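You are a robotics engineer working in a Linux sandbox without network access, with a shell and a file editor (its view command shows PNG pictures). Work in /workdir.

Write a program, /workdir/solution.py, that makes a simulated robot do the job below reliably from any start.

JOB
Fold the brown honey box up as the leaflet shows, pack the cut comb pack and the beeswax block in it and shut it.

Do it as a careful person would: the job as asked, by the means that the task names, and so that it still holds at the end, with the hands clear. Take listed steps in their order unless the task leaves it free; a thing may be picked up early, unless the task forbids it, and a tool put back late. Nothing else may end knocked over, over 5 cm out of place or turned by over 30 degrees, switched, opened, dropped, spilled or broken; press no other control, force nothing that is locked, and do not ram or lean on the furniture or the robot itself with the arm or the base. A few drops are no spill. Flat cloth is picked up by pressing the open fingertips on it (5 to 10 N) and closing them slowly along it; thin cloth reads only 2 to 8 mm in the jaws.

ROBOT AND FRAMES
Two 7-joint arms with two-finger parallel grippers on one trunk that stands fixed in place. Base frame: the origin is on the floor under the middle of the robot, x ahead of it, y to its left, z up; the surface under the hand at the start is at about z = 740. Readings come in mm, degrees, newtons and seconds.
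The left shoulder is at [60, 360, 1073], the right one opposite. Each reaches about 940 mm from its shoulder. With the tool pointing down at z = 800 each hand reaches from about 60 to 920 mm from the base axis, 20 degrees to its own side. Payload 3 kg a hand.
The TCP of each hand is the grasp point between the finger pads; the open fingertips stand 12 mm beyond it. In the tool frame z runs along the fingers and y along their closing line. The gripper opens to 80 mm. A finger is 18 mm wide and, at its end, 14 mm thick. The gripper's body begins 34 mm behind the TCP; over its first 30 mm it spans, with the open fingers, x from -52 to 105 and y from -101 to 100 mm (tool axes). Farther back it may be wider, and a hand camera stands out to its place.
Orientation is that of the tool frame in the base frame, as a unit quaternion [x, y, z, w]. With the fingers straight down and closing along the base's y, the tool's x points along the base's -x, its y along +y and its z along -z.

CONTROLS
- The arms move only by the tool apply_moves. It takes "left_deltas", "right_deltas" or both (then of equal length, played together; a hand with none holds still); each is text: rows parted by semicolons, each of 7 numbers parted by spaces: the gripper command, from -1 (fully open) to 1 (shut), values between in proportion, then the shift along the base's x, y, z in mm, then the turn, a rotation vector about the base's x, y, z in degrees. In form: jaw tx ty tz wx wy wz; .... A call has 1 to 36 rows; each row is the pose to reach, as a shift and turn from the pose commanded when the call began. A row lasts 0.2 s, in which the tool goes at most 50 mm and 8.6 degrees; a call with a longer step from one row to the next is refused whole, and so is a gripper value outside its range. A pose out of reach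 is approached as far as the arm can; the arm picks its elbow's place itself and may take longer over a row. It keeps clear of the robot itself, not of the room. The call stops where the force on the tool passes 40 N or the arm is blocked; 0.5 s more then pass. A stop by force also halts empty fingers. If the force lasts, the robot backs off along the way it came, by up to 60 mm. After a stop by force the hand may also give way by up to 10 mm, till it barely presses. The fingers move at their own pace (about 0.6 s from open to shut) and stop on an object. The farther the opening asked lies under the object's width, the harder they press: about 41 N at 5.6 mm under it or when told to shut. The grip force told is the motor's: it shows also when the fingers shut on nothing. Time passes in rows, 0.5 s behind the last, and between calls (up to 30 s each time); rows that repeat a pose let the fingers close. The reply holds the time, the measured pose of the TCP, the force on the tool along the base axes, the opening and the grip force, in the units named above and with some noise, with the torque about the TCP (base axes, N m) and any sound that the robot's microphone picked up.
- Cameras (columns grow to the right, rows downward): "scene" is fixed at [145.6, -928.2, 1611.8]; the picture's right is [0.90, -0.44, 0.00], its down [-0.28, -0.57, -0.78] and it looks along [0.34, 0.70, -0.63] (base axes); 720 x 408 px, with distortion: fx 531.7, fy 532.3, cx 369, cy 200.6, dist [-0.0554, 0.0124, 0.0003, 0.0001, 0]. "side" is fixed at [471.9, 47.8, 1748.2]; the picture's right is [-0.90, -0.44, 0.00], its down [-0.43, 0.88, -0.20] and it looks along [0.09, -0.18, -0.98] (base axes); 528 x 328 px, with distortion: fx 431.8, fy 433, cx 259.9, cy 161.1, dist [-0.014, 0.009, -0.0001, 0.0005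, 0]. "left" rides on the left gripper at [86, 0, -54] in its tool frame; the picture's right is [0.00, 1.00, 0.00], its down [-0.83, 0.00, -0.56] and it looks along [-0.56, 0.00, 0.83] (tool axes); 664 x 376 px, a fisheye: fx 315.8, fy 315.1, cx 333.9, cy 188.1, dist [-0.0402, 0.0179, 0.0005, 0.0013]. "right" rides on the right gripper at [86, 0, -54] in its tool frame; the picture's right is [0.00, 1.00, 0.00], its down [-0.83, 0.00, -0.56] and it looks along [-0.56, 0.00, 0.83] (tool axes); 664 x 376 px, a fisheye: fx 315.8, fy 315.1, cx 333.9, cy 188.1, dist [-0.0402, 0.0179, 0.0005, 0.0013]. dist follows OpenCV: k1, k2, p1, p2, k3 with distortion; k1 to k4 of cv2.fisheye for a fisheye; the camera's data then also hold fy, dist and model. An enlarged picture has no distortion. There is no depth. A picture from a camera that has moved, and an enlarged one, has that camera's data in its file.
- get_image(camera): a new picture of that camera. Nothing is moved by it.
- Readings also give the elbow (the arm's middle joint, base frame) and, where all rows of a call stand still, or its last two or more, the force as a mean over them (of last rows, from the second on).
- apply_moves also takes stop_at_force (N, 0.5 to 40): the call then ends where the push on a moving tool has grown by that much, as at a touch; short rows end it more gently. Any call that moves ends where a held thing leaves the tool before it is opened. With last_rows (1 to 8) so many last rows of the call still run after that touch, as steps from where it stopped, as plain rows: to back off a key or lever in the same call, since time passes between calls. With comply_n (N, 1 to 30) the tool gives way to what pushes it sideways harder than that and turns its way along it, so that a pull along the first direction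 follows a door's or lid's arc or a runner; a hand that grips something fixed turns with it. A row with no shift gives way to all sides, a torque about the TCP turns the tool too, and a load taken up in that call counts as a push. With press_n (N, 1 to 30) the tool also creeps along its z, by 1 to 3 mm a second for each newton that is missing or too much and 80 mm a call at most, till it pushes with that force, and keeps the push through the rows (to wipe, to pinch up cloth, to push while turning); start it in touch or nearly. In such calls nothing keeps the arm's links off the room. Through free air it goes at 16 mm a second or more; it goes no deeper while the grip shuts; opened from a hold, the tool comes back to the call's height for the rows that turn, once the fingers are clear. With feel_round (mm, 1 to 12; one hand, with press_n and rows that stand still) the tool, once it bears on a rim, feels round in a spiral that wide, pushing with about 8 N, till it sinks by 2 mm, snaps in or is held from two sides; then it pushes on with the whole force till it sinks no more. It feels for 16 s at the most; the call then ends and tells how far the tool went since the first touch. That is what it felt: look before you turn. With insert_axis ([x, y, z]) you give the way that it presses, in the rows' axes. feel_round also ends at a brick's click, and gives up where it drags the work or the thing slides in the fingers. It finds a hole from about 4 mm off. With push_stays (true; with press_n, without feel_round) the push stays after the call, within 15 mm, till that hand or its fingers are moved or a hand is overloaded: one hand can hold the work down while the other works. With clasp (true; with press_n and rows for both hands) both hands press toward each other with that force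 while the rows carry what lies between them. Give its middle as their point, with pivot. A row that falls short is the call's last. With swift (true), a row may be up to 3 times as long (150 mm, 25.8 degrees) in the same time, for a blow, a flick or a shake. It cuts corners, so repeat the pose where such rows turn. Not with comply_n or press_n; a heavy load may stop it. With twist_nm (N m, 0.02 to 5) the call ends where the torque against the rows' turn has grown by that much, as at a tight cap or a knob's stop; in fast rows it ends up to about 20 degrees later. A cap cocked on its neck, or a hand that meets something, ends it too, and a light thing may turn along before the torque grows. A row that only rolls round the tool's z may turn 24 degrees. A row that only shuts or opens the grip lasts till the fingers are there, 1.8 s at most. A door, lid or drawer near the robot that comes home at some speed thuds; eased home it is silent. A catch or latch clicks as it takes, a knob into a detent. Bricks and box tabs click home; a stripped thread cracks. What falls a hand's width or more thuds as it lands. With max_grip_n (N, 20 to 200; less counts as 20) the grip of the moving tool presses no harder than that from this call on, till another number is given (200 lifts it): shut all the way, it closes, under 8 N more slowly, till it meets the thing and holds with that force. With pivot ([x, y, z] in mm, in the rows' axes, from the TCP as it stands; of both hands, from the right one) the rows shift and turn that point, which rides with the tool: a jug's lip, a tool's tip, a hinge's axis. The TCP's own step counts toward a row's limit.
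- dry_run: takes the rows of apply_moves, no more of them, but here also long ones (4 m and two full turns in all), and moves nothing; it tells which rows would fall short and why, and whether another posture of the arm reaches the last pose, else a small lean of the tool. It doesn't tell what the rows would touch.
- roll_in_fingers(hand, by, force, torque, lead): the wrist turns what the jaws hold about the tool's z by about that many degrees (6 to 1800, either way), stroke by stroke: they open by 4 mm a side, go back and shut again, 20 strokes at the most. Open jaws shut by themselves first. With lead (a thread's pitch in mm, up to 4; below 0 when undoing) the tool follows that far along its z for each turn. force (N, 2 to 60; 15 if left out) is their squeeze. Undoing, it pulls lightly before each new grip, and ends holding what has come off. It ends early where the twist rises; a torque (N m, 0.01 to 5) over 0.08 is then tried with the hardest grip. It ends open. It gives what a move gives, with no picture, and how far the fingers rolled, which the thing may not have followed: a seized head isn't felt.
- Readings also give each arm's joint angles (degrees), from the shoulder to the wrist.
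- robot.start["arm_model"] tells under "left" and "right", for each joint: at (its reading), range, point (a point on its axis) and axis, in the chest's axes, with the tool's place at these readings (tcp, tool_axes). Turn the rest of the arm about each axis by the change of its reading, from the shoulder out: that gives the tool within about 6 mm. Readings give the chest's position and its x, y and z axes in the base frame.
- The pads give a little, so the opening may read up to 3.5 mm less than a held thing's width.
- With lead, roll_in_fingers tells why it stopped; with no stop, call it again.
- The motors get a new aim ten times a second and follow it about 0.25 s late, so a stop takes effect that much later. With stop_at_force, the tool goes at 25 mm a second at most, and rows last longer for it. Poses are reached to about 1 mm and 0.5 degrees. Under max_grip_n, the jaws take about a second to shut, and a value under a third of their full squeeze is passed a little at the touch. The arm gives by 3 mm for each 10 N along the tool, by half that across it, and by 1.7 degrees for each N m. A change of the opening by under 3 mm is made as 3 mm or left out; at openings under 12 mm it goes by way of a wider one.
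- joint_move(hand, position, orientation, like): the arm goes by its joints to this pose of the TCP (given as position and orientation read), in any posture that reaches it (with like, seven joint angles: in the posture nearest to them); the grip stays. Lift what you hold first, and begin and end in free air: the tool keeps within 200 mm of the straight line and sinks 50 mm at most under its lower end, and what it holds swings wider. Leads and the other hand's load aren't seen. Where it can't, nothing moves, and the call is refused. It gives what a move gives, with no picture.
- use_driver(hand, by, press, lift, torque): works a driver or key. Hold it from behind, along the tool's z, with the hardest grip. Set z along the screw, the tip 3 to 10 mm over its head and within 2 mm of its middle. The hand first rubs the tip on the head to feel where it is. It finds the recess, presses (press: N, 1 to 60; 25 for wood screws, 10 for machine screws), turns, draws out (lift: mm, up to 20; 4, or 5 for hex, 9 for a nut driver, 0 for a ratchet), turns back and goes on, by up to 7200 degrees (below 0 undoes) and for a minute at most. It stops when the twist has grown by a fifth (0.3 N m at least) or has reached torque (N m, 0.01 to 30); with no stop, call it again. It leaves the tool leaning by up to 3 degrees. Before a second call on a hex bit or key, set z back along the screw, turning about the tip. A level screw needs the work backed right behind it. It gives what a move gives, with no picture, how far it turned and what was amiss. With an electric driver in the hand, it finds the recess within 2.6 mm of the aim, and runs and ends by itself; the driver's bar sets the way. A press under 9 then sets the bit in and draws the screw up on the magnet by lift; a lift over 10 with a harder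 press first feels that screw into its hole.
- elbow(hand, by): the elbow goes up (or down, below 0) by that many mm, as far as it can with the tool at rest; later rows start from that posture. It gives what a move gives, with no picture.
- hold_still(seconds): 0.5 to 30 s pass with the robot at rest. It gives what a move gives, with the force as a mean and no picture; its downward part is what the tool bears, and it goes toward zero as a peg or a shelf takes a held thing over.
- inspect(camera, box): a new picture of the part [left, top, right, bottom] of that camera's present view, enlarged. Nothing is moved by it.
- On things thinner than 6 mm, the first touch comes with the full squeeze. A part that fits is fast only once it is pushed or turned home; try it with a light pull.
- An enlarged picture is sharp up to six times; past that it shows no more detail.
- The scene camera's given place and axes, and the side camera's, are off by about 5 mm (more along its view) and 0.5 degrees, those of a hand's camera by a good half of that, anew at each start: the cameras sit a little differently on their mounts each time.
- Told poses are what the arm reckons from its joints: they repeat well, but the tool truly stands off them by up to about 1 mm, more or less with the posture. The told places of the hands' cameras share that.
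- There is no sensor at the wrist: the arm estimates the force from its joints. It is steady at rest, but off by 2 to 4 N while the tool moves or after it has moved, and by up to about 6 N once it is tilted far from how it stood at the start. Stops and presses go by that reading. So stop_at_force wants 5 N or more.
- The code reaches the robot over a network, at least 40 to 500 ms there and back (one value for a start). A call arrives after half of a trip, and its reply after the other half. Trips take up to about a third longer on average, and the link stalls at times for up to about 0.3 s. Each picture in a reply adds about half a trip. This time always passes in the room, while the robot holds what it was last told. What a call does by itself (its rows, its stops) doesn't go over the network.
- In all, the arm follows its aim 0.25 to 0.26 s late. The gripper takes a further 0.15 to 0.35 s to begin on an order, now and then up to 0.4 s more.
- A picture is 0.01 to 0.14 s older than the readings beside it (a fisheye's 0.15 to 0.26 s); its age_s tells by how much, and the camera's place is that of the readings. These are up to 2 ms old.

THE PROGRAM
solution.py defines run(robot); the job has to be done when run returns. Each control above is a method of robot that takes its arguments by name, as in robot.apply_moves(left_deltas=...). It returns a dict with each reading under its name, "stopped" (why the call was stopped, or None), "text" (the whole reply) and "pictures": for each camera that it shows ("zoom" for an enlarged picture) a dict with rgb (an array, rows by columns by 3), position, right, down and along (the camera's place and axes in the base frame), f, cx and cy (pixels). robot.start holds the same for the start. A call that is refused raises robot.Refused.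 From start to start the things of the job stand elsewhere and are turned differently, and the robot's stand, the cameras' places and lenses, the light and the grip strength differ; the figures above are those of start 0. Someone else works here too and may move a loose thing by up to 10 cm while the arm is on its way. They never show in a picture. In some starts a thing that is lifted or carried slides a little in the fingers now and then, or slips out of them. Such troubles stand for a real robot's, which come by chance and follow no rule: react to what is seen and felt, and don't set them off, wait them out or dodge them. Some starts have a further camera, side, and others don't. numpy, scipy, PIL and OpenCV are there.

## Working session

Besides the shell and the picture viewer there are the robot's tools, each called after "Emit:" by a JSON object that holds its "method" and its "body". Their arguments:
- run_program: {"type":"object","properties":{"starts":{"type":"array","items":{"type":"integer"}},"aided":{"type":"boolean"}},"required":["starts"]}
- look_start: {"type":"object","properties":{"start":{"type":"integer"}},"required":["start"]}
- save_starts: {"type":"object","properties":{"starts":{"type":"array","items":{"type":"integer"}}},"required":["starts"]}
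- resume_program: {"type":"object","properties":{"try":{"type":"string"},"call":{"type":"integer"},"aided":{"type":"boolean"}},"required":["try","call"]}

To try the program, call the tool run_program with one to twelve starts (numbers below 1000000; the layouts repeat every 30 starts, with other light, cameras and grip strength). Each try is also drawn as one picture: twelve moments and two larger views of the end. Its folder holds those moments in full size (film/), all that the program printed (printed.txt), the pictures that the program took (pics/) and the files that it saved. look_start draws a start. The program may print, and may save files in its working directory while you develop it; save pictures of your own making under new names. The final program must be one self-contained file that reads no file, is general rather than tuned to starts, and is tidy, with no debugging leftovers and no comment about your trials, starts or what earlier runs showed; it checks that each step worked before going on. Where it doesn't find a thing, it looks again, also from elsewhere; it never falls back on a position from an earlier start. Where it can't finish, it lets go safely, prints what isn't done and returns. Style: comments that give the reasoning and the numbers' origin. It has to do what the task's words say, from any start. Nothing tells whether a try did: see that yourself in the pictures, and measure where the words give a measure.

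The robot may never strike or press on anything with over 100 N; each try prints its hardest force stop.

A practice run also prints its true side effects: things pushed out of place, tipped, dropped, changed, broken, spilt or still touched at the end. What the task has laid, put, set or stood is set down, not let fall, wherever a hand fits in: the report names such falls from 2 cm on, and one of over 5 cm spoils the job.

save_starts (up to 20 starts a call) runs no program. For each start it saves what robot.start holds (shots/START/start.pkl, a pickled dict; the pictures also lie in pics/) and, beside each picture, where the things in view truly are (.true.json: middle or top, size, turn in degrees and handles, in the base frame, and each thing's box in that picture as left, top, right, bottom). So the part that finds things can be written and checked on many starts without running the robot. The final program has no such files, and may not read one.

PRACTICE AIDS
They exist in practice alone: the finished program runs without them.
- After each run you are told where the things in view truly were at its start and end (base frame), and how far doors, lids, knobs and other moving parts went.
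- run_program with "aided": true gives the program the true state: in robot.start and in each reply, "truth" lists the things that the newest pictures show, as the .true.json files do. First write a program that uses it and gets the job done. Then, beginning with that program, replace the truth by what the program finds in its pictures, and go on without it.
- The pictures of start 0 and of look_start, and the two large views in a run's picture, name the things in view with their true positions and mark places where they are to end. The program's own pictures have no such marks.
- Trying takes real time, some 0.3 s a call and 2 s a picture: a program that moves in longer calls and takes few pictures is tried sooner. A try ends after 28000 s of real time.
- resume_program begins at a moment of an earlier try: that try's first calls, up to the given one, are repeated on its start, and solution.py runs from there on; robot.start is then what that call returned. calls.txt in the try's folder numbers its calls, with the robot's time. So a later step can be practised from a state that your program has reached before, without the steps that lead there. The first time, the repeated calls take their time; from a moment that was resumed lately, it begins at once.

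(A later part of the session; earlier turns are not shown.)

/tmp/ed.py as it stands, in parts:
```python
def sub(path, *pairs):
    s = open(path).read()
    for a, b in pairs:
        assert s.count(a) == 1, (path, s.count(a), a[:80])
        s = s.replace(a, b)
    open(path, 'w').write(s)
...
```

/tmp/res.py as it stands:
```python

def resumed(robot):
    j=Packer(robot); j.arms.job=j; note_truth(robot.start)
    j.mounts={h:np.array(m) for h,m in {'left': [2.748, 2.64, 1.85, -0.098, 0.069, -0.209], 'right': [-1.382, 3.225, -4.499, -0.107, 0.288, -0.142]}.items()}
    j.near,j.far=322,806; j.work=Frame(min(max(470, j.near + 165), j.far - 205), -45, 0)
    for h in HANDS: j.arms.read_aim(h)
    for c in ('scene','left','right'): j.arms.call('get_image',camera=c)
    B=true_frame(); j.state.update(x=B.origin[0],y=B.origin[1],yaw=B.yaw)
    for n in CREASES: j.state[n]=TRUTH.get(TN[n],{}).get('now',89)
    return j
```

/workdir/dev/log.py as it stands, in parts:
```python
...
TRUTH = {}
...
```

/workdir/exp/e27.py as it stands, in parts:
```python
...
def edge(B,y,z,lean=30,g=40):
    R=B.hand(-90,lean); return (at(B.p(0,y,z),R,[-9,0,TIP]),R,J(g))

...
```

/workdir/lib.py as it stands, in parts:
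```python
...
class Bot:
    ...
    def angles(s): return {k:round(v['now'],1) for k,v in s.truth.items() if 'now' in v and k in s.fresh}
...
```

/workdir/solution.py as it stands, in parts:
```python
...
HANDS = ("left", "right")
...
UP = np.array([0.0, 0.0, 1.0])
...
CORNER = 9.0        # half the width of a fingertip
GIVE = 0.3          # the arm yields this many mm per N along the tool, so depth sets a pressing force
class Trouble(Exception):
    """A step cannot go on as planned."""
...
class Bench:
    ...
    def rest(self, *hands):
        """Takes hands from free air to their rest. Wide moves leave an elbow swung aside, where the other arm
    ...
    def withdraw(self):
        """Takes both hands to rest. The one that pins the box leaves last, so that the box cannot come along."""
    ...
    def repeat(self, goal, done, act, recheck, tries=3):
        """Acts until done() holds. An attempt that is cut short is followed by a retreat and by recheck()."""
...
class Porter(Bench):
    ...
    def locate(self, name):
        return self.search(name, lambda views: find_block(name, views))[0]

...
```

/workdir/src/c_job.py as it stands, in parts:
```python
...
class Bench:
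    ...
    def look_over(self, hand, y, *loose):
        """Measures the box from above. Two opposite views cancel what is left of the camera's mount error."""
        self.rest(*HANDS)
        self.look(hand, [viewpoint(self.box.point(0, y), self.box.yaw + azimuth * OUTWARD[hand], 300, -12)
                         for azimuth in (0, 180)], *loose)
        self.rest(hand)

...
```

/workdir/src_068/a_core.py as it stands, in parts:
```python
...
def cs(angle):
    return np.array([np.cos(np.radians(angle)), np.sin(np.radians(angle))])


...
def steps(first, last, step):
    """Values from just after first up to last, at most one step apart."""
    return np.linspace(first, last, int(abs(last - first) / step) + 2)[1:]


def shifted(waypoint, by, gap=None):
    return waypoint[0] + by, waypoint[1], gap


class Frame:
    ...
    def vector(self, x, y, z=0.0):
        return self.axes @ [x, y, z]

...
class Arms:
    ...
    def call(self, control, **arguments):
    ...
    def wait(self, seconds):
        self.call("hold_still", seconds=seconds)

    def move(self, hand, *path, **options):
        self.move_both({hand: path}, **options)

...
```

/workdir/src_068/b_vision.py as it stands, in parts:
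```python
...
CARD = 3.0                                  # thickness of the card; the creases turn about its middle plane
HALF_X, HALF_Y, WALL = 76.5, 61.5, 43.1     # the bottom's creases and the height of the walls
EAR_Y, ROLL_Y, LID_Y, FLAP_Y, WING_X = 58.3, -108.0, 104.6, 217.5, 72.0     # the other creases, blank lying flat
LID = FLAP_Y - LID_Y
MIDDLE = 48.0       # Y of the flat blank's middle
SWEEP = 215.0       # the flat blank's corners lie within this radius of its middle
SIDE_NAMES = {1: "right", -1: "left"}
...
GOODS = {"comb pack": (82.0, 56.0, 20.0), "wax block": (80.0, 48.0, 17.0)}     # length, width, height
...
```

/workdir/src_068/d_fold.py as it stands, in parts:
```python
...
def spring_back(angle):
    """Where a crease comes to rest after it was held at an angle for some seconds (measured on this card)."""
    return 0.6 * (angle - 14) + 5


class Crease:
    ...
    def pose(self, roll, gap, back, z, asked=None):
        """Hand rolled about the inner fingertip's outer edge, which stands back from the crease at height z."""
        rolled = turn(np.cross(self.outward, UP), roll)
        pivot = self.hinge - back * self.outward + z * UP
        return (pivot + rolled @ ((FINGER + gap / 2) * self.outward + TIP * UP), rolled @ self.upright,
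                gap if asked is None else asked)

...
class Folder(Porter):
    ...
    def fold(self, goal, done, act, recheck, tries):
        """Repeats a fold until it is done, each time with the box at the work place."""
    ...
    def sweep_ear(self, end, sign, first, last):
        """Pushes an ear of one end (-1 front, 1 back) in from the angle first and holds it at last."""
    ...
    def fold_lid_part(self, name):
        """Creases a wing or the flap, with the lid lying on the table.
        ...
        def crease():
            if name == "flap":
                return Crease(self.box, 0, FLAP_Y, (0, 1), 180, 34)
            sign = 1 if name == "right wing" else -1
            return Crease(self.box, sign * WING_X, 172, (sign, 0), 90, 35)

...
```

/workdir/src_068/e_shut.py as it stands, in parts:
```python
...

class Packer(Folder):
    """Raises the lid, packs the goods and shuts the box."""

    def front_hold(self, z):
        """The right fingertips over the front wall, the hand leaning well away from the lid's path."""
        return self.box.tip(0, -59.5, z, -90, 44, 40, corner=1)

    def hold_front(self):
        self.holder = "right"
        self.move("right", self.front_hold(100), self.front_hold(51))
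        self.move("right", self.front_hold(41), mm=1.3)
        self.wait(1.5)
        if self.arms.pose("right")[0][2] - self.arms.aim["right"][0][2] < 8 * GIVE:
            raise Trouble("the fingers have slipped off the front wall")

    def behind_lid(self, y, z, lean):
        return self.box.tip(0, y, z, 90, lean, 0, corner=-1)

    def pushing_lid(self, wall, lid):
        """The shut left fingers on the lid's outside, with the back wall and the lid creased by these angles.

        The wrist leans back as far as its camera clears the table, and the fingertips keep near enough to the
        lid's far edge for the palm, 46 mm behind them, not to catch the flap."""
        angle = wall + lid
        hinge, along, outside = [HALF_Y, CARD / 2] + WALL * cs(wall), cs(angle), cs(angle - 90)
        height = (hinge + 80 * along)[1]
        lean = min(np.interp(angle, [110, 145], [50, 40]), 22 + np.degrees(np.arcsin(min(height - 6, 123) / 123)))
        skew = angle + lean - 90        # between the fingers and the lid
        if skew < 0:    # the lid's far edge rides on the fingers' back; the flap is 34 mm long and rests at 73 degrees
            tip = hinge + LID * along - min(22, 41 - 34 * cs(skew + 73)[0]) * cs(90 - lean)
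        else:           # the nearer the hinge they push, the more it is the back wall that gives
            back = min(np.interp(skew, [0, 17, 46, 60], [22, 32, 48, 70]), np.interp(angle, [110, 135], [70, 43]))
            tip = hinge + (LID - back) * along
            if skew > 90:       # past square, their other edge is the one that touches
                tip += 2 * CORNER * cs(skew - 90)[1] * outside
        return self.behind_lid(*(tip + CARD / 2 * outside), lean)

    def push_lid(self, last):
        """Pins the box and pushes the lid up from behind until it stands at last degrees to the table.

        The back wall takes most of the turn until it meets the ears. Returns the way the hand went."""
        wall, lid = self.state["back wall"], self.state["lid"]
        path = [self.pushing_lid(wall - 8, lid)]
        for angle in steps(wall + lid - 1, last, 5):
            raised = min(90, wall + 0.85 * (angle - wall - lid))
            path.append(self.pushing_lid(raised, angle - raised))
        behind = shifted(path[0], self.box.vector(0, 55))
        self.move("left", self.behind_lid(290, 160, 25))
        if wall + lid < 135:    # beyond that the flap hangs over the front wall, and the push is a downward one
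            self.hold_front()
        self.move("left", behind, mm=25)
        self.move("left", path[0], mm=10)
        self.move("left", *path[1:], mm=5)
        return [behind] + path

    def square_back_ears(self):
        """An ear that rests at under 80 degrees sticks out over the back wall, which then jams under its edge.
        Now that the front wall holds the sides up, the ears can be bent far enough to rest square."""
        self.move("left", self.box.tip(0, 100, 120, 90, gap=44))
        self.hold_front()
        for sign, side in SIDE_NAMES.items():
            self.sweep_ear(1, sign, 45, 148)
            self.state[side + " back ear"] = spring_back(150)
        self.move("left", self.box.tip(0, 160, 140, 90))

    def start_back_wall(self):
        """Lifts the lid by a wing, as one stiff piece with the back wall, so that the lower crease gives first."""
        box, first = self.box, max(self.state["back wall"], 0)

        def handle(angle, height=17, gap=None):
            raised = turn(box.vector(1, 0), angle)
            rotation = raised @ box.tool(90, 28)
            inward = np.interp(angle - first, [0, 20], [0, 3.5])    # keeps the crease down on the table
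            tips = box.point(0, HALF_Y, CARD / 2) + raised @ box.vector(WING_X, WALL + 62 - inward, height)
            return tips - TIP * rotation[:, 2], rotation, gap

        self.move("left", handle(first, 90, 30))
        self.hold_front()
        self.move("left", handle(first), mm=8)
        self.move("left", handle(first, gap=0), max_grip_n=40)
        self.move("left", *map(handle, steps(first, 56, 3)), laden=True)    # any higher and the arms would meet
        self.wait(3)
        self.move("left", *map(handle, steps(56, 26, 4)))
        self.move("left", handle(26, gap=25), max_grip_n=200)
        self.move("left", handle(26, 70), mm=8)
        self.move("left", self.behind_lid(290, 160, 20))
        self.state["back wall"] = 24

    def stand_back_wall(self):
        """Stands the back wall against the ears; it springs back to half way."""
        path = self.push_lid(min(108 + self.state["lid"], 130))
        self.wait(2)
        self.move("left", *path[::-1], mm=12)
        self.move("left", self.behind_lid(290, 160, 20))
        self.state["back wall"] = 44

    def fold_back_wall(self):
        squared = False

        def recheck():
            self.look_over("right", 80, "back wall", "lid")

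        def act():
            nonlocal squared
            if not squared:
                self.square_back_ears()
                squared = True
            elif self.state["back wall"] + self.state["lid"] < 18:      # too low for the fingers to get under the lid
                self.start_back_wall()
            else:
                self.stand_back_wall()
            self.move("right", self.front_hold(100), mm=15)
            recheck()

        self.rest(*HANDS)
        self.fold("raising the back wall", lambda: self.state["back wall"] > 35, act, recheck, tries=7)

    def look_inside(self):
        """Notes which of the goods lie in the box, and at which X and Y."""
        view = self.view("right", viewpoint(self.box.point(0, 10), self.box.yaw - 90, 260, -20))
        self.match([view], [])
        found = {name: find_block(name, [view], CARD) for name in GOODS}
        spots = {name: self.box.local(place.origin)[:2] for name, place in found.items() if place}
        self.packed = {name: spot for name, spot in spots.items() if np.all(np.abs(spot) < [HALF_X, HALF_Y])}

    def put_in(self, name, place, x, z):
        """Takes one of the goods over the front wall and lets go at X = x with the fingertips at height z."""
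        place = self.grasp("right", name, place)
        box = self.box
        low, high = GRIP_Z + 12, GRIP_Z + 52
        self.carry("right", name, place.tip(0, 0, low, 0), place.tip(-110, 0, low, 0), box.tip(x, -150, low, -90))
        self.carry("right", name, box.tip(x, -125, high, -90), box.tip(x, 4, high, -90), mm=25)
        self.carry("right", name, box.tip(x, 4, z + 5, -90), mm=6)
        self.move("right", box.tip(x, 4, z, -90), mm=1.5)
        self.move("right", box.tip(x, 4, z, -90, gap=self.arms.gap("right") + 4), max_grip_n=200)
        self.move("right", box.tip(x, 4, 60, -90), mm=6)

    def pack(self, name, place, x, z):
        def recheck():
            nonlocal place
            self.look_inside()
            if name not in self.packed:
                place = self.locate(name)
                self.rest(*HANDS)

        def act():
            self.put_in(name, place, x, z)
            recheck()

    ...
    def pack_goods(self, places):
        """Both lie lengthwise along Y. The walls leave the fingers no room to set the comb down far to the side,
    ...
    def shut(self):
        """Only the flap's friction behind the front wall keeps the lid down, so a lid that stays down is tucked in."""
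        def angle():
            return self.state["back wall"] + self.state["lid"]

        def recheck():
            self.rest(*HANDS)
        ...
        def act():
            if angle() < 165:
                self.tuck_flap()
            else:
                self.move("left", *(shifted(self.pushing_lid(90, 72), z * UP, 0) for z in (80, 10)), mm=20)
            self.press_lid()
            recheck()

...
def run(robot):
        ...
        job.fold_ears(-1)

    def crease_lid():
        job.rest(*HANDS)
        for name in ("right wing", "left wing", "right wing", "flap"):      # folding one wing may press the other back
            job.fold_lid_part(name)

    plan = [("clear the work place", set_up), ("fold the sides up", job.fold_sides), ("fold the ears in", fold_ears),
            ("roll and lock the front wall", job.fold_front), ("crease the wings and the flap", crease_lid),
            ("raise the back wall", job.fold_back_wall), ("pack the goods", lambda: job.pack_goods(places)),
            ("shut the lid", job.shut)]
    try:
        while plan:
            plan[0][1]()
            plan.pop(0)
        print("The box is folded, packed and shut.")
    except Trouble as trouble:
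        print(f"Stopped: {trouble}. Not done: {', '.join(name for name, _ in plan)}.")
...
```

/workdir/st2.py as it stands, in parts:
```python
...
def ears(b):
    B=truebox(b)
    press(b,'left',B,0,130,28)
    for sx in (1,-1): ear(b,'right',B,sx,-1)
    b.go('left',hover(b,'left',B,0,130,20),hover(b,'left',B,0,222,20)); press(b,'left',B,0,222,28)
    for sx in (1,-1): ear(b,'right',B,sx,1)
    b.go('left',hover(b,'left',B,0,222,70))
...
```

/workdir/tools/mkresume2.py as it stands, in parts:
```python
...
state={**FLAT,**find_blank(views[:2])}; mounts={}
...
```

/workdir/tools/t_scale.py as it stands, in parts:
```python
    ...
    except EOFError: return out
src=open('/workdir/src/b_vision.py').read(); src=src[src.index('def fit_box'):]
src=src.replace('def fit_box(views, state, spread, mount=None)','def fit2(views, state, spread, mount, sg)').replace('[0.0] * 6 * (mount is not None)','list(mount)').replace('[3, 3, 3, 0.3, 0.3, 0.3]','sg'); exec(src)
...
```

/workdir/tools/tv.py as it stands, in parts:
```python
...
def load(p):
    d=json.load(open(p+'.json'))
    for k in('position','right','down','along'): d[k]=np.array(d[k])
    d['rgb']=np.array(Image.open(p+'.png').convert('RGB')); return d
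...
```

```bash
cd /workdir; python3 tools/mkresume2.py 061_start59 > /tmp/res59.py; sed -i "s/.get('now',89)/.get('now',89 if 'ear' in n or n=='inner wall' else 0)/" /tmp/res59.py; sed -n 4,5p /tmp/res59.py; cp /tmp/res.py /tmp/res63.py
cat > /tmp/p.py <<'E'
exec(open('tools/ed.py').read())
sub('src/e_shut.py',('''        skew = angle + lean - 90        # between the fingers and the lid
        if skew < 0:    # the lid's far edge rides on the fingers' back; the flap is 34 mm long and rests at 73 degrees
            tip = hinge + LID * along - min(22, 41 - 34 * cs(skew + 73)[0]) * cs(90 - lean)
''','''        skew = angle + lean - 90        # between the fingers and the lid
        length, flap = (LID, 34) if self.state["flap"] > 45 else (LID + 34, 0)      # a flat flap only lengthens the lid
        if skew < 0:    # the lid's far edge rides on the fingers' back; a creased flap rests at 73 degrees
            tip = hinge + length * along - min(22, 41 - flap * cs(skew + 73)[0]) * cs(90 - lean)
'''),("tip = hinge + (LID - back) * along","tip = hinge + (length - back) * along"))
E
python3 /tmp/p.py
cat > exp/e40.py <<'E'
def run(robot):
    j=resumed(robot); self=j
    def show(tag):
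        j.arms.call("get_image", camera="scene"); print(tag,[(n,round(TRUTH.get(n,{}).get('now',-99))) for n in ('back wall','lid','lid flap','front wall')], TRUTH['brown honey box']['tilt'], TRUTH['brown honey box']['centre'], np.round(j.arms.readings['right_force']), np.round(j.arms.readings['left_force']))
    try:
        j.look_over("right", 80, "back wall", "lid"); show('before')
        j.square_back_ears(); show('ears')
        box=self.box
        def tipped(a):
            y,z=np.array([-63,0])+41.2*cs(85.1+a)
            return box.tip(0,y,z,-90,44,40,corner=1)
        self.move("left", self.behind_lid(310, 160, 25))
        self.move("right", *map(tipped, steps(0,16,3)), mm=1); show('tipped')
        path=[self.pushing_lid(14,0)]
        for angle in steps(21,108,5):
            raised=min(90,22+0.9*(angle-22)); path.append(self.pushing_lid(raised,angle-raised))
        behind=shifted(path[0], box.vector(0,55))
        self.move("left", behind, mm=25); self.move("left", path[0], mm=10); show('under')
        self.move("right", *map(tipped, steps(16,0,3)), mm=1); show('flat')
        for k in range(1,len(path),4):
            self.move("left", *path[k:k+4], mm=5); show(k)
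        self.wait(1)
        self.move("left", *path[:2:-1], mm=12); self.move("left", shifted(path[3], box.vector(0,55)), self.behind_lid(310, 160, 20), mm=20); show('released')
        def laying(a):
            y,z=[HALF_Y,CARD/2]+88*cs(a)+CARD/2*cs(a+90)
            return box.tip(0,y,z,90,0,40,corner=1)
        self.move("left", box.tip(0,250,210,90,0,40), box.tip(0,105,210,90,0,40), laying(60), mm=25); show('over')
        self.move("left", *map(laying, steps(60,5,5)), mm=4); show('down')
        self.move("left", laying(-2), mm=1.3); self.wait(5); show('held')
        self.move("left", *map(laying, steps(-2,45,5)), mm=6); show('up'); self.wait(10); show('later')
    except Trouble as e: print(e)
E
./mkd /tmp/res59.py exp/e40.py
```

```text
    j.mounts={h:np.array(m) for h,m in {'left': [-0.546, 3.022, 1.261, -0.221, 0.26, -0.227], 'right': [-2.606, 0.21, -5.18, -0.1, 0.217, -0.182]}.items()}
    j.near,j.far=370,900; j.work=Frame(min(max(470, j.near + 165), j.far - 205), -45, 0)
```

Emit:
{"method": "resume_program", "body": {"try": "064_start59", "call": 366, "aided": true}}

```text
start 59: the program ran to its end; ended at 942 s after 58 calls; force stops 0; side effects: honey box roll is still touched; picture: runs/069_start59/film.png
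truly, at the start (base frame, mm): brown honey box middle [600.0, -17.0, 741.0], turned -74.0 degrees; cut comb pack middle [606.0, 234.0, 750.0], turned -32.0 degrees; brown honey box inside top [602.0, -17.0, 743.0], turned -74.0 degrees; beeswax block middle [471.0, -196.0, 748.0], turned 176.0 degrees; brown honey box right front ear middle [544.0, -135.0, 741.0], turned to -0.0 degrees (shut 90.0, open 0.0); brown honey box inner wall middle [472.0, -53.0, 741.0], turned to 0.0 degrees (shut 90.0, open 0.0); brown honey box wall top middle [496.0, -47.0, 741.0], turned to -0.0 degrees (shut 90.0, open 0.0); brown honey box front wall middle [520.0, -40.0, 741.0], turned to -0.0 degrees (shut 90.0, open 0.0); brown honey box right side middle [627.0, -112.0, 741.0], turned to 0.0 degrees (shut 90.0, open 0.0); brown honey box left side middle [574.0, 77.0, 741.0], turned to 0.0 degrees (shut 90.0, open 0.0); brown honey box left front ear middle [492.0, 54.0, 741.0], turned to -0.0 degrees (shut 90.0, open 0.0); brown honey box right back ear middle [706.0, -89.0, 741.0], turned to 0.0 degrees (shut 90.0, open 0.0); brown honey box left back ear middle [653.0, 99.0, 741.0], turned to 0.0 degrees (shut 90.0, open 0.0); brown honey box back wall middle [680.0, 5.0, 741.0], turned to -0.0 degrees (shut 90.0, open 0.0); brown honey box left lid wing middle [734.0, 111.0, 741.0], turned to 0.0 degrees (shut 90.0, open 0.0)
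truly, at the end (base frame, mm): brown honey box middle [543.0, -27.0, 741.0], turned 1.0 degrees; cut comb pack middle [470.0, -401.0, 750.0], turned -89.0 degrees; brown honey box inside top [543.0, -25.0, 743.0], turned 1.0 degrees; beeswax block middle [600.0, -402.0, 748.0], turned -90.0 degrees; brown honey box wall top middle [544.0, -86.0, 785.0], turned to 86.0 degrees (shut 90.0, open 0.0); brown honey box inner wall middle [544.0, -82.0, 764.0], turned to 93.0 degrees (shut 90.0, open 0.0); brown honey box front wall middle [544.0, -89.0, 763.0], turned to 89.3 degrees (shut 90.0, open 0.0); brown honey box right front ear middle [593.0, -85.0, 763.0], turned to 89.5 degrees (shut 90.0, open 0.0); brown honey box left front ear middle [494.0, -86.0, 763.0], turned to 89.5 degrees (shut 90.0, open 0.0); brown honey box lid middle [541.0, 133.0, 758.0], turned to 6.8 degrees (shut 90.0, open 0.0); brown honey box back wall middle [542.0, 56.0, 744.0], turned to 5.6 degrees (shut 90.0, open 0.0); brown honey box left back ear middle [489.0, 30.0, 763.0], turned to 89.8 degrees (shut 90.0, open 0.0); brown honey box right back ear middle [594.0, 32.0, 763.0], turned to 90.0 degrees (shut 90.0, open 0.0); brown honey box right side middle [620.0, -26.0, 763.0], turned to 88.9 degrees (shut 90.0, open 0.0); brown honey box left side middle [466.0, -28.0, 763.0], turned to 88.9 degrees (shut 90.0, open 0.0); brown honey box left lid wing middle [453.0, 134.0, 758.0], turned to 0.2 degrees (shut 90.0, open 0.0)
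truly, parts that move: brown honey box right front ear turns from 90 (shut) to 0 (open) degrees: -0 at the start, -24.4 to 144.9 on the way, 89.5 at the end; brown honey box inner wall turns from 90 (shut) to 0 (open) degrees: 0 at the start, -0.2 to 121.7 on the way, 93 at the end; brown honey box wall top turns from 90 (shut) to 0 (open) degrees: -0 at the start, -0.4 to 87.4 on the way, 86 at the end; brown honey box front wall turns from 90 (shut) to 0 (open) degrees: -0 at the start, -0.1 to 95.6 on the way, 89.3 at the end; brown honey box right side turns from 90 (shut) to 0 (open) degrees: 0 at the start, 0 to 147.1 on the way, 88.9 at the end; brown honey box left side turns from 90 (shut) to 0 (open) degrees: 0 at the start, 0 to 148.6 on the way, 88.9 at the end; brown honey box left front ear turns from 90 (shut) to 0 (open) degrees: -0 at the start, -27.9 to 144.8 on the way, 89.5 at the end; brown honey box right back ear turns from 90 (shut) to 0 (open) degrees: 0 at the start, -24.8 to 153.2 on the way, 90 at the end
before [('back wall', 0), ('lid', 0), ('lid flap', 0), ('front wall', 89)] 0 [542.0, -27.0, 742.0] [-0. -0.  0.] [-1. -2.  1.]
ears [('back wall', 0), ('lid', 0), ('lid flap', 0), ('front wall', 89)] 0 [542.0, -27.0, 741.0] [-2. -1. 12.] [0. 1. 0.]
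tipped [('back wall', 0), ('lid', 0), ('lid flap', 0), ('front wall', 89)] 15 [543.0, -29.0, 757.0] [-3. -2. 13.] [-0. -2.  2.]
under [('back wall', 0), ('lid', 0), ('lid flap', 0), ('front wall', 89)] 16 [543.0, -29.0, 758.0] [-2. -2. 12.] [0. 1. 1.]
flat [('back wall', 0), ('lid', 5), ('lid flap', 0), ('front wall', 90)] 3 [543.0, -26.0, 744.0] [-0. -2. 11.] [0. 2. 1.]
1 [('back wall', 0), ('lid', 14), ('lid flap', 2), ('front wall', 91)] 6 [543.0, -26.0, 748.0] [ 0. -5. 12.] [ 0.  1. -1.]
5 [('back wall', 0), ('lid', 13), ('lid flap', 2), ('front wall', 89)] 1 [543.0, -26.0, 743.0] [ 1.  1. 10.] [-0.  1.  1.]
9 [('back wall', 43), ('lid', 46), ('lid flap', 2), ('front wall', 89)] 0 [543.0, -26.0, 741.0] [ 1.  2. 10.] [-0.  3.  2.]
13 [('back wall', 60), ('lid', 48), ('lid flap', 1), ('front wall', 90)] 2 [543.0, -27.0, 743.0] [ 0. -1. 11.] [1. 1. 2.]
17 [('back wall', 68), ('lid', 48), ('lid flap', 1), ('front wall', 89)] 1 [543.0, -27.0, 742.0] [ 0. -0. 10.] [-0.  1.  2.]
released [('back wall', 32), ('lid', 23), ('lid flap', 1), ('front wall', 89)] 0 [543.0, -27.0, 741.0] [ 1.  1. 10.] [ 0. -1. -1.]
over [('back wall', 31), ('lid', 23), ('lid flap', 1), ('front wall', 89)] 0 [543.0, -27.0, 742.0] [-0.  1. 12.] [-1. -0.  1.]
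down [('back wall', 0), ('lid', 8), ('lid flap', 1), ('front wall', 89)] 0 [543.0, -27.0, 741.0] [ 0.  1. 11.] [ 0. -2.  4.]
held [('back wall', 0), ('lid', 0), ('lid flap', 1), ('front wall', 89)] 0 [543.0, -27.0, 742.0] [ 1.  1. 11.] [-3.  1. 12.]
up [('back wall', 6), ('lid', 7), ('lid flap', 1), ('front wall', 89)] 0 [543.0, -27.0, 741.0] [ 1.  1. 10.] [0. 1. 2.]
later [('back wall', 6), ('lid', 7), ('lid flap', 1), ('front wall', 89)] 0 [543.0, -27.0, 741.0] [ 1.  0. 11.] [0. 1. 2.]
```

```bash
cd /workdir; cut -c1-200 runs/069_start59/log.txt | sed -n 24,52p; ls runs/069_start59/pics | grep png | tr '\n' ' '
```

```text
 23  865.7 sweep_ear:1008 box 542 -27 741 y0.7 t0 L(-38.7 79.0 65.8)(-38.7 79.0 65.8) g0.0 f17.6 F(0 0 1) RF10 fw=89 lbe=90 
 24  867.7 square_back_ears:1259 box 542 -27 741 y0.7 t0 L(-0.3 160.5 140.0)(-0.3 160.5 140.0) g0.0 f17.0 F(0 1 0) RF12 
 25  867.7 show:1544 box 542 -27 741 y0.7 t0 RF12 get_image 
 26  870.3 run:1552 box 542 -27 742 y0.7 t0 L(-1.7 319.6 155.3)(-1.7 319.6 155.3) g0.0 f17.5 F(0 -2 2) RF11 
 27  873.4 run:1553 box 543 -29 757 y1.1 t15 R(20.6 -61.0 51.9)(-19.6 -60.9 51.8) g40.2 f0.2 F(-3 -2 13) 
 28  873.4 show:1544 box 543 -29 757 y1.1 t15 RF13 get_image 
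 29  875.5 run:1558 box 543 -29 757 y1.1 t15 L(-0.8 299.5 22.6)(-0.8 299.5 22.6) g0.0 f17.1 F(-0 0 2) RF12 
 30  877.3 run:1558 box 543 -29 758 y1.1 t15 L(-0.9 244.8 22.0)(-0.9 244.8 22.0) g0.0 f17.7 F(0 1 1) RF12 
 31  877.3 show:1544 box 543 -29 758 y1.1 t16 RF12 get_image 
 32  880.7 run:1559 box 543 -26 744 y1.0 t3 R(21.0 -52.8 52.2)(-19.2 -52.7 52.1) g40.2 f0.4 F(-0 -2 11) l=5 fw=90 
 33  880.7 show:1544 box 543 -26 744 y1.0 t3 RF11 get_image 
 34  885.7 run:1561 box 543 -26 748 y1.0 t6 L(-0.6 197.8 100.3)(-0.6 197.8 100.3) g0.0 f16.9 F(1 1 -1) RF12 lf=2 l=14 fw=91 
 35  885.7 show:1544 box 543 -26 748 y1.0 t6 RF12 get_image 
 36  889.0 run:1561 box 543 -26 743 y1.0 t1 L(-0.9 151.2 127.9)(-0.9 151.2 127.9) g0.0 f17.6 F(-0 1 1) RF10 l=13 fw=89 
 37  889.0 show:1544 box 543 -26 743 y1.0 t1 RF10 get_image 
 38  892.2 run:1561 box 543 -26 741 y1.0 t0 L(-1.2 101.1 137.1)(-1.2 101.1 137.1) g0.0 f17.1 F(-0 3 2) RF10 l=46 bw=43 
 39  892.2 show:1544 box 543 -26 741 y1.0 t0 RF10 get_image 
 40  895.6 run:1561 box 543 -27 743 y1.0 t2 L(-1.4 59.0 116.1)(-1.4 59.0 116.1) g0.0 f17.4 F(1 1 2) RF11 lf=1 l=48 fw=90 bw=60 
 41  895.6 show:1544 box 543 -27 743 y1.0 t2 RF11 get_image 
 42  897.2 run:1561 box 543 -27 742 y1.0 t1 L(-1.2 46.4 111.1)(-1.2 46.4 111.1) g0.0 f17.3 F(-0 1 2) RF10 fw=89 bw=68 
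 43  897.2 show:1544 box 543 -27 742 y1.0 t1 RF10 get_image 
 44  899.1 run:1562 box 543 -27 742 y1.0 t1 RF10 hold_still 
 45  905.6 run:1563 box 543 -27 742 y1.0 t0 L(-1.5 207.5 87.5)(-1.5 207.5 87.5) g0.0 f17.3 F(0 -1 1) RF10 l=23 
 46  908.0 run:1563 box 543 -27 742 y1.0 t0 L(-1.0 319.6 155.9)(-1.0 319.6 155.9) g0.0 f17.2 F(-0 -1 -1) RF10 bw=32 
 47  908.0 show:1544 box 543 -27 741 y1.0 t0 RF10 get_image 
 48  912.1 run:1567 box 543 -27 741 y1.0 t0 L(-20.9 96.2 78.2)(19.0 96.2 78.2) g39.9 f0.1 F(-1 -0 1) RF12 bw=31 
 49  912.1 show:1544 box 543 -27 742 y1.0 t0 RF12 get_image 
 50  917.8 run:1568 box 543 -27 741 y1.0 t0 L(-21.2 141.7 9.9)(19.0 141.8 9.9) g40.2 f0.1 F(0 -2 4) RF11 l=8 bw=0 
 51  917.8 show:1544 box 543 -27 741 y1.0 t0 RF11 get_image 
419_scene.png 420_scene.png 421_left.png 422_right.png 424_right.png 427_right.png 430_scene.png 444_scene.png 447_scene.png 450_scene.png 452_scene.png 454_scene.png 456_scene.png 458_scene.png 460_scene.png 462_scene.png 466_scene.png 468_scene.png 470_scene.png 473_scene.png 475_scene.png 477_scene.png 
```

```bash
cd /workdir; python3 - <<'E'
from PIL import Image
ims=[Image.open(f'runs/069_start59/pics/{n}_scene.png') for n in (450,454,456,458,460,462)]
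import json,numpy as np
c=json.load(open('runs/069_start59/pics/450_scene.json')); 
r=np.array([543,60,800])-np.array(c['position']); u=c['cx']+c['f']*(r@c['right'])/(r@c['along']); v=c['cy']+c['f']*(r@c['down'])/(r@c['along'])
W=Image.new('RGB',(1260,680))
for i,m in enumerate(ims): W.paste(m.crop((u-105,v-85,u+105,v+85)).resize((420,340),Image.LANCZOS),(420*(i%3),340*(i//3)))
W.save('view/a.png')
E
```

```text
(no output)
```

View /workdir/view/a.png

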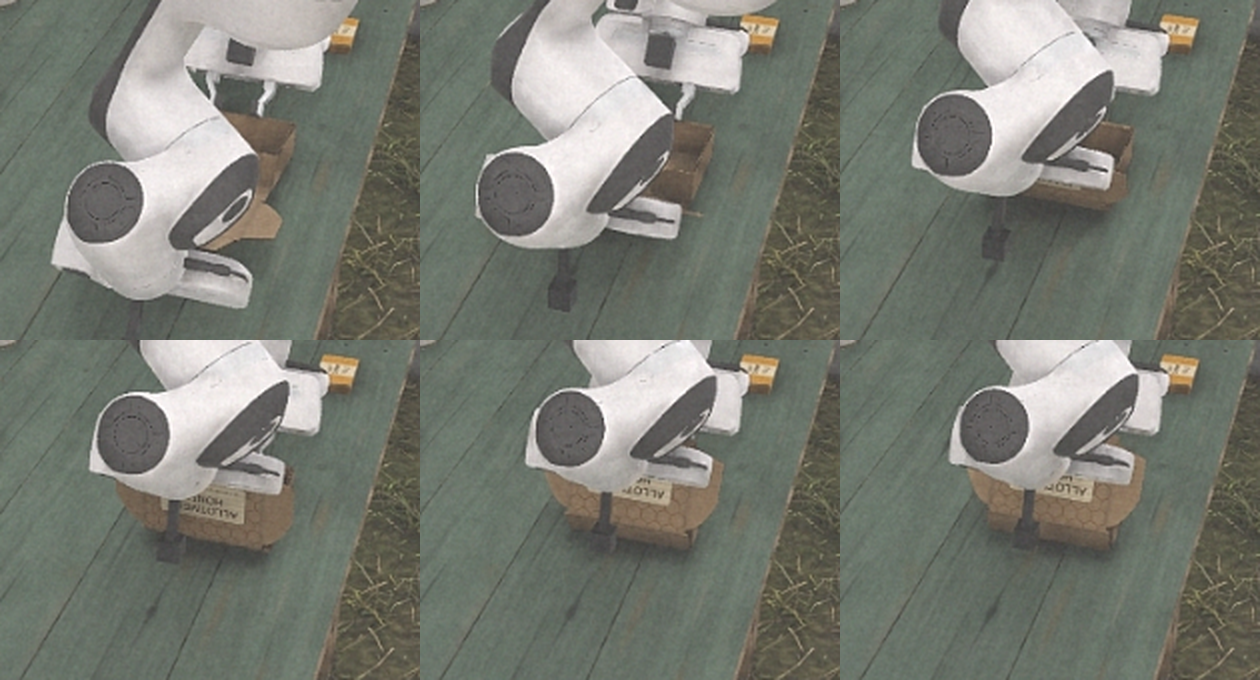

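```bash
cd /workdir; cat > /tmp/p.py <<'E'
s=open('src/e_shut.py').read()
a=s.index("class Packer(Folder):"); b=s.index("    def look_inside(self):")
new='''class Packer(Folder):
    """Raises the lid, packs the goods and shuts the box."""

    def front_hold(self, z, tipped=0):
        """The right fingertips over the front wall, the hand leaning well away from the lid's path.
        The box may be tipped forward about its front edge."""
        y, z = [-HALF_Y - CARD / 2, 0] + 3.5 * cs(tipped) + z * cs(90 + tipped)
        return self.box.tip(0, y, z, -90, 44, 40, corner=1)

    def hold_front(self):
        """Pins the box with about 12 N on the front wall, whose top is 46 mm high."""
        self.holder = "right"
        self.move("right", self.front_hold(100), self.front_hold(51))
        self.move("right", self.front_hold(41), mm=1.3)
        self.wait(1.5)
        if self.arms.pose("right")[0][2] - self.arms.aim["right"][0][2] < 8 * GIVE:
            raise Trouble("the fingers have slipped off the front wall")

    def release_front(self):
        """Lets go of the box and measures it."""
        self.move("right", self.front_hold(100), mm=15)
        self.look_at_lid()

    def look_at_lid(self):
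        self.look_over("right", 80, "back wall", "lid")

    def lid_angle(self):
        """The angle between the lid and the table behind the box."""
        return self.state["back wall"] + self.state["lid"]

    def behind_lid(self, y, z, lean):
        return self.box.tip(0, y, z, 90, lean, 0, corner=-1)

    def pushing_lid(self, wall, lid):
        """The shut left fingers on the lid's outside, with the back wall and the lid creased by these angles.

        The wrist leans back as far as its camera clears the table, and the fingertips keep near enough to the
        lid's far edge for the palm, 46 mm behind them, not to catch the flap."""
        angle = wall + lid
        hinge, along, outside = [HALF_Y, CARD / 2] + WALL * cs(wall), cs(angle), cs(angle - 90)
        height = (hinge + 80 * along)[1]
        lean = min(np.interp(angle, [110, 145], [50, 40]), 22 + np.degrees(np.arcsin(min(height - 6, 123) / 123)))
        skew = angle + lean - 90        # between the fingers and the lid
        if self.state["flap"] < 45:     # a flat flap lengthens the lid; the fingertips stay on it, as they catch in its crease
            tip = hinge + (LID + FLAP) * along - 22 * cs(max(angle, 90 - lean))
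        elif skew < 0:  # the lid's far edge rides on the fingers' back; the flap rests at 73 degrees
            tip = hinge + LID * along - min(22, 41 - FLAP * cs(skew + 73)[0]) * cs(90 - lean)
        else:           # the nearer the hinge they push, the more it is the back wall that gives
            back = min(np.interp(skew, [0, 17, 46, 60], [22, 32, 48, 70]), np.interp(angle, [110, 135], [70, 43]))
            tip = hinge + (LID - back) * along
            if skew > 90:       # past square, their other edge is the one that touches
                tip += 2 * CORNER * cs(skew - 90)[1] * outside
        return self.behind_lid(*(tip + CARD / 2 * outside), lean)

    def push_lid(self, last):
        """Pins the box and pushes the lid up from behind until it stands at last degrees to the table.

        The back wall takes most of the turn until it meets the ears. Returns the way the hand went."""
        first, lid = max(self.lid_angle(), 22), self.state["lid"]
        wall = first - lid
        path = [self.pushing_lid(wall - 8, lid)]
        for angle in steps(first - 1, last, 5):
            raised = min(90, wall + 0.85 * (angle - first))
            path.append(self.pushing_lid(raised, angle - raised))
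        behind = shifted(path[0], self.box.vector(0, 55))
        # The fingers get under a lid that stands at 22 degrees. One that lies lower is lifted by tipping the box.
        tipping = [self.front_hold(41, angle) for angle in np.linspace(0, 0.75 * (first - self.lid_angle()), 6)]
        self.move("left", self.behind_lid(290, 160, 25))
        if first < 135:     # beyond that the flap hangs over the front wall, and the push is a downward one
            self.hold_front()
        if self.lid_angle() < 22:
            self.move("right", *tipping, mm=1)
        self.move("left", behind, mm=25)
        self.move("left", path[0], mm=10)
        if self.lid_angle() < 22:
            self.move("right", *tipping[::-1], mm=1)
        self.move("left", *path[1:], mm=5)
        return [behind] + path

    # Step 6: the back wall.

    def square_back_ears(self):
        """An ear that rests at under 80 degrees sticks out over the back wall, which then jams under its edge.
        Now that the front wall holds the sides up, the ears can be bent far enough to rest square."""
        waiting = list(SIDE_NAMES)

        def act():
            self.move("left", self.box.tip(0, 100, 120, 90, gap=44))
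            self.hold_front()
            while waiting:
                self.sweep_ear(1, waiting[0], 45, 148)
                self.state[SIDE_NAMES[waiting.pop(0)] + " back ear"] = spring_back(152)
            self.move("left", self.box.tip(0, 160, 140, 90))
            self.release_front()

        self.fold("squaring the back ears", lambda: not waiting, act, self.look_at_lid, tries=4)

    def fold_back_wall(self):
        """Stands the back wall against the ears; it springs back to half way."""
        def act():
            path = self.push_lid(min(108 + self.state["lid"], 130))
            self.wait(2)
            self.move("left", *path[::-1], mm=12)
            self.move("left", self.behind_lid(290, 160, 20))
            self.state["back wall"] = spring_back(80)
            self.release_front()

        self.fold("raising the back wall", lambda: self.state["back wall"] > 35, act, self.look_at_lid, tries=5)

    # Step 7: the lid's wings and flap.

    def lay_lid_back(self):
        """Swings the lid back onto the table, which then backs it while its wings and flap are creased."""
        def laying(angle):      # leaning forward at first keeps the hand's camera clear of the lid's far end
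            y, z = [HALF_Y, CARD / 2] + 88 * cs(angle) + CARD / 2 * cs(angle + 90)
            return self.box.tip(0, y, z, 90, -max(angle - 10, 0) / 2, 40, corner=1)

        def act():
            first = self.lid_angle() + 10
            self.move("left", shifted(laying(first), 140 * UP, 40))
            self.hold_front()
            self.move("left", laying(first), mm=20)
            self.move("left", *map(laying, steps(first, 5, 5)), mm=4)
            self.move("left", laying(-2), mm=1.3)
            self.wait(8)
            self.move("left", *map(laying, steps(-2, 25, 5)), shifted(laying(25), 80 * UP), mm=8)
            self.state.update({"back wall": 7, "lid": 0})
            self.release_front()

        self.fold("laying the lid back", lambda: self.lid_angle() < 16, act, self.look_at_lid, tries=4)

    def fold_lid(self):
        self.lay_lid_back()
        for name in ("right wing", "left wing", "right wing", "flap"):      # folding one wing may press the other back
            self.fold_lid_part(name)
        self.look_at_lid()
        self.fold_back_wall()

    # Packing, and step 8.

'''
s=s[:a]+new+s[b:]
def rep(x,y):
    global s
    assert s.count(x)==1,(x,s.count(x)); s=s.replace(x,y)
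rep('''        def angle():
            return self.state["back wall"] + self.state["lid"]

''','')
rep("if angle() < 165:","if self.lid_angle() < 165:")
rep('''        self.look_over("right", 80, "back wall", "lid")
        self.repeat("shutting the lid", lambda: angle() > 175''','''        self.look_at_lid()
        self.repeat("shutting the lid", lambda: self.lid_angle() > 175''')
rep('''    def crease_lid():
        job.rest(*HANDS)
        for name in ("right wing", "left wing", "right wing", "flap"):      # folding one wing may press the other back
            job.fold_lid_part(name)

''','''    def fold_back():
        job.square_back_ears()
        job.fold_back_wall()

''')
rep('''("crease the wings and the flap", crease_lid),
            ("raise the back wall", job.fold_back_wall), ("pack''','''("raise the back wall", fold_back),
            ("fold the wings and the flap", job.fold_lid), ("pack''')
open('src/e_shut.py','w').write(s)
exec(open('tools/ed.py').read())
sub('src/b_vision.py',("LID = FLAP_Y - LID_Y\n","LID, FLAP = FLAP_Y - LID_Y, 34.0            # their lengths\n"))
sub('src/d_fold.py',("(0, 1), 180, 34)","(0, 1), 180, FLAP)"))
E
python3 /tmp/p.py
cat > exp/e41.py <<'E'
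def run(robot):
    j=resumed(robot)
    try:
        j.look_at_lid(); j.square_back_ears(); j.fold_back_wall(); j.fold_lid()
        places={n:j.locate(n) for n in GOODS}; j.rest(*HANDS)
        j.pack_goods(places); j.shut(); print('done')
    except Trouble as e: print(e)
    j.withdraw()
E
./mkd /tmp/res59.py exp/e41.py; python3 -c "import ast;ast.parse(open('solution.py').read())"
```

```text
(no output)
```

Emit:
{"method": "resume_program", "body": {"try": "064_start59", "call": 366, "aided": true}}

```text
start 59: the program ran to its end; ended at 1113 s after 110 calls; force stops 0; side effects: none; picture: runs/070_start59/film.png
truly, at the start (base frame, mm): brown honey box middle [600.0, -17.0, 741.0], turned -74.0 degrees; cut comb pack middle [606.0, 234.0, 750.0], turned -32.0 degrees; brown honey box inside top [602.0, -17.0, 743.0], turned -74.0 degrees; beeswax block middle [471.0, -196.0, 748.0], turned 176.0 degrees; brown honey box right front ear middle [544.0, -135.0, 741.0], turned to -0.0 degrees (shut 90.0, open 0.0); brown honey box inner wall middle [472.0, -53.0, 741.0], turned to 0.0 degrees (shut 90.0, open 0.0); brown honey box wall top middle [496.0, -47.0, 741.0], turned to -0.0 degrees (shut 90.0, open 0.0); brown honey box front wall middle [520.0, -40.0, 741.0], turned to -0.0 degrees (shut 90.0, open 0.0); brown honey box right side middle [627.0, -112.0, 741.0], turned to 0.0 degrees (shut 90.0, open 0.0); brown honey box left side middle [574.0, 77.0, 741.0], turned to 0.0 degrees (shut 90.0, open 0.0); brown honey box left front ear middle [492.0, 54.0, 741.0], turned to -0.0 degrees (shut 90.0, open 0.0); brown honey box right back ear middle [706.0, -89.0, 741.0], turned to 0.0 degrees (shut 90.0, open 0.0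); brown honey box left back ear middle [653.0, 99.0, 741.0], turned to 0.0 degrees (shut 90.0, open 0.0); brown honey box back wall middle [680.0, 5.0, 741.0], turned to -0.0 degrees (shut 90.0, open 0.0); brown honey box left lid wing middle [734.0, 111.0, 741.0], turned to 0.0 degrees (shut 90.0, open 0.0)
truly, at the end (base frame, mm): brown honey box middle [546.0, -61.0, 741.0], turned 1.0 degrees; cut comb pack middle [470.0, -401.0, 750.0], turned -89.0 degrees; brown honey box inside top [546.0, -59.0, 743.0], turned 1.0 degrees; beeswax block middle [600.0, -402.0, 748.0], turned -90.0 degrees; brown honey box lid flap middle [542.0, 173.0, 761.0], turned to 1.3 degrees (shut 90.0, open 0.0); brown honey box wall top middle [547.0, -120.0, 785.0], turned to 86.0 degrees (shut 90.0, open 0.0); brown honey box front wall middle [548.0, -123.0, 763.0], turned to 89.3 degrees (shut 90.0, open 0.0); brown honey box left lid wing middle [455.0, 101.0, 753.0], turned to 0.2 degrees (shut 90.0, open 0.0); brown honey box inner wall middle [547.0, -116.0, 764.0], turned to 93.1 degrees (shut 90.0, open 0.0); brown honey box lid middle [543.0, 100.0, 753.0], turned to -0.1 degrees (shut 90.0, open 0.0); brown honey box left side middle [469.0, -63.0, 763.0], turned to 89.0 degrees (shut 90.0, open 0.0)
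truly, parts that move: brown honey box right front ear turns from 90 (shut) to 0 (open) degrees: -0 at the start, -0 to 89.5 on the way, 89.5 at the end; brown honey box inner wall turns from 90 (shut) to 0 (open) degrees: 0 at the start, 0 to 93.2 on the way, 93.1 at the end; brown honey box wall top turns from 90 (shut) to 0 (open) degrees: -0 at the start, -0 to 86 on the way, 86 at the end; brown honey box front wall turns from 90 (shut) to 0 (open) degrees: -0 at the start, -0 to 90.6 on the way, 89.3 at the end; brown honey box right side turns from 90 (shut) to 0 (open) degrees: 0 at the start, 0 to 89.1 on the way, 88.9 at the end; brown honey box left side turns from 90 (shut) to 0 (open) degrees: 0 at the start, 0 to 89.1 on the way, 89 at the end; brown honey box left front ear turns from 90 (shut) to 0 (open) degrees: -0 at the start, -0 to 90.2 on the way, 89.5 at the end; brown honey box right back ear turns from 90 (shut) to 0 (open) degrees: 0 at the start, 0 to 152.2 on the way, 89.4 at the end
the box is not to be seen
```

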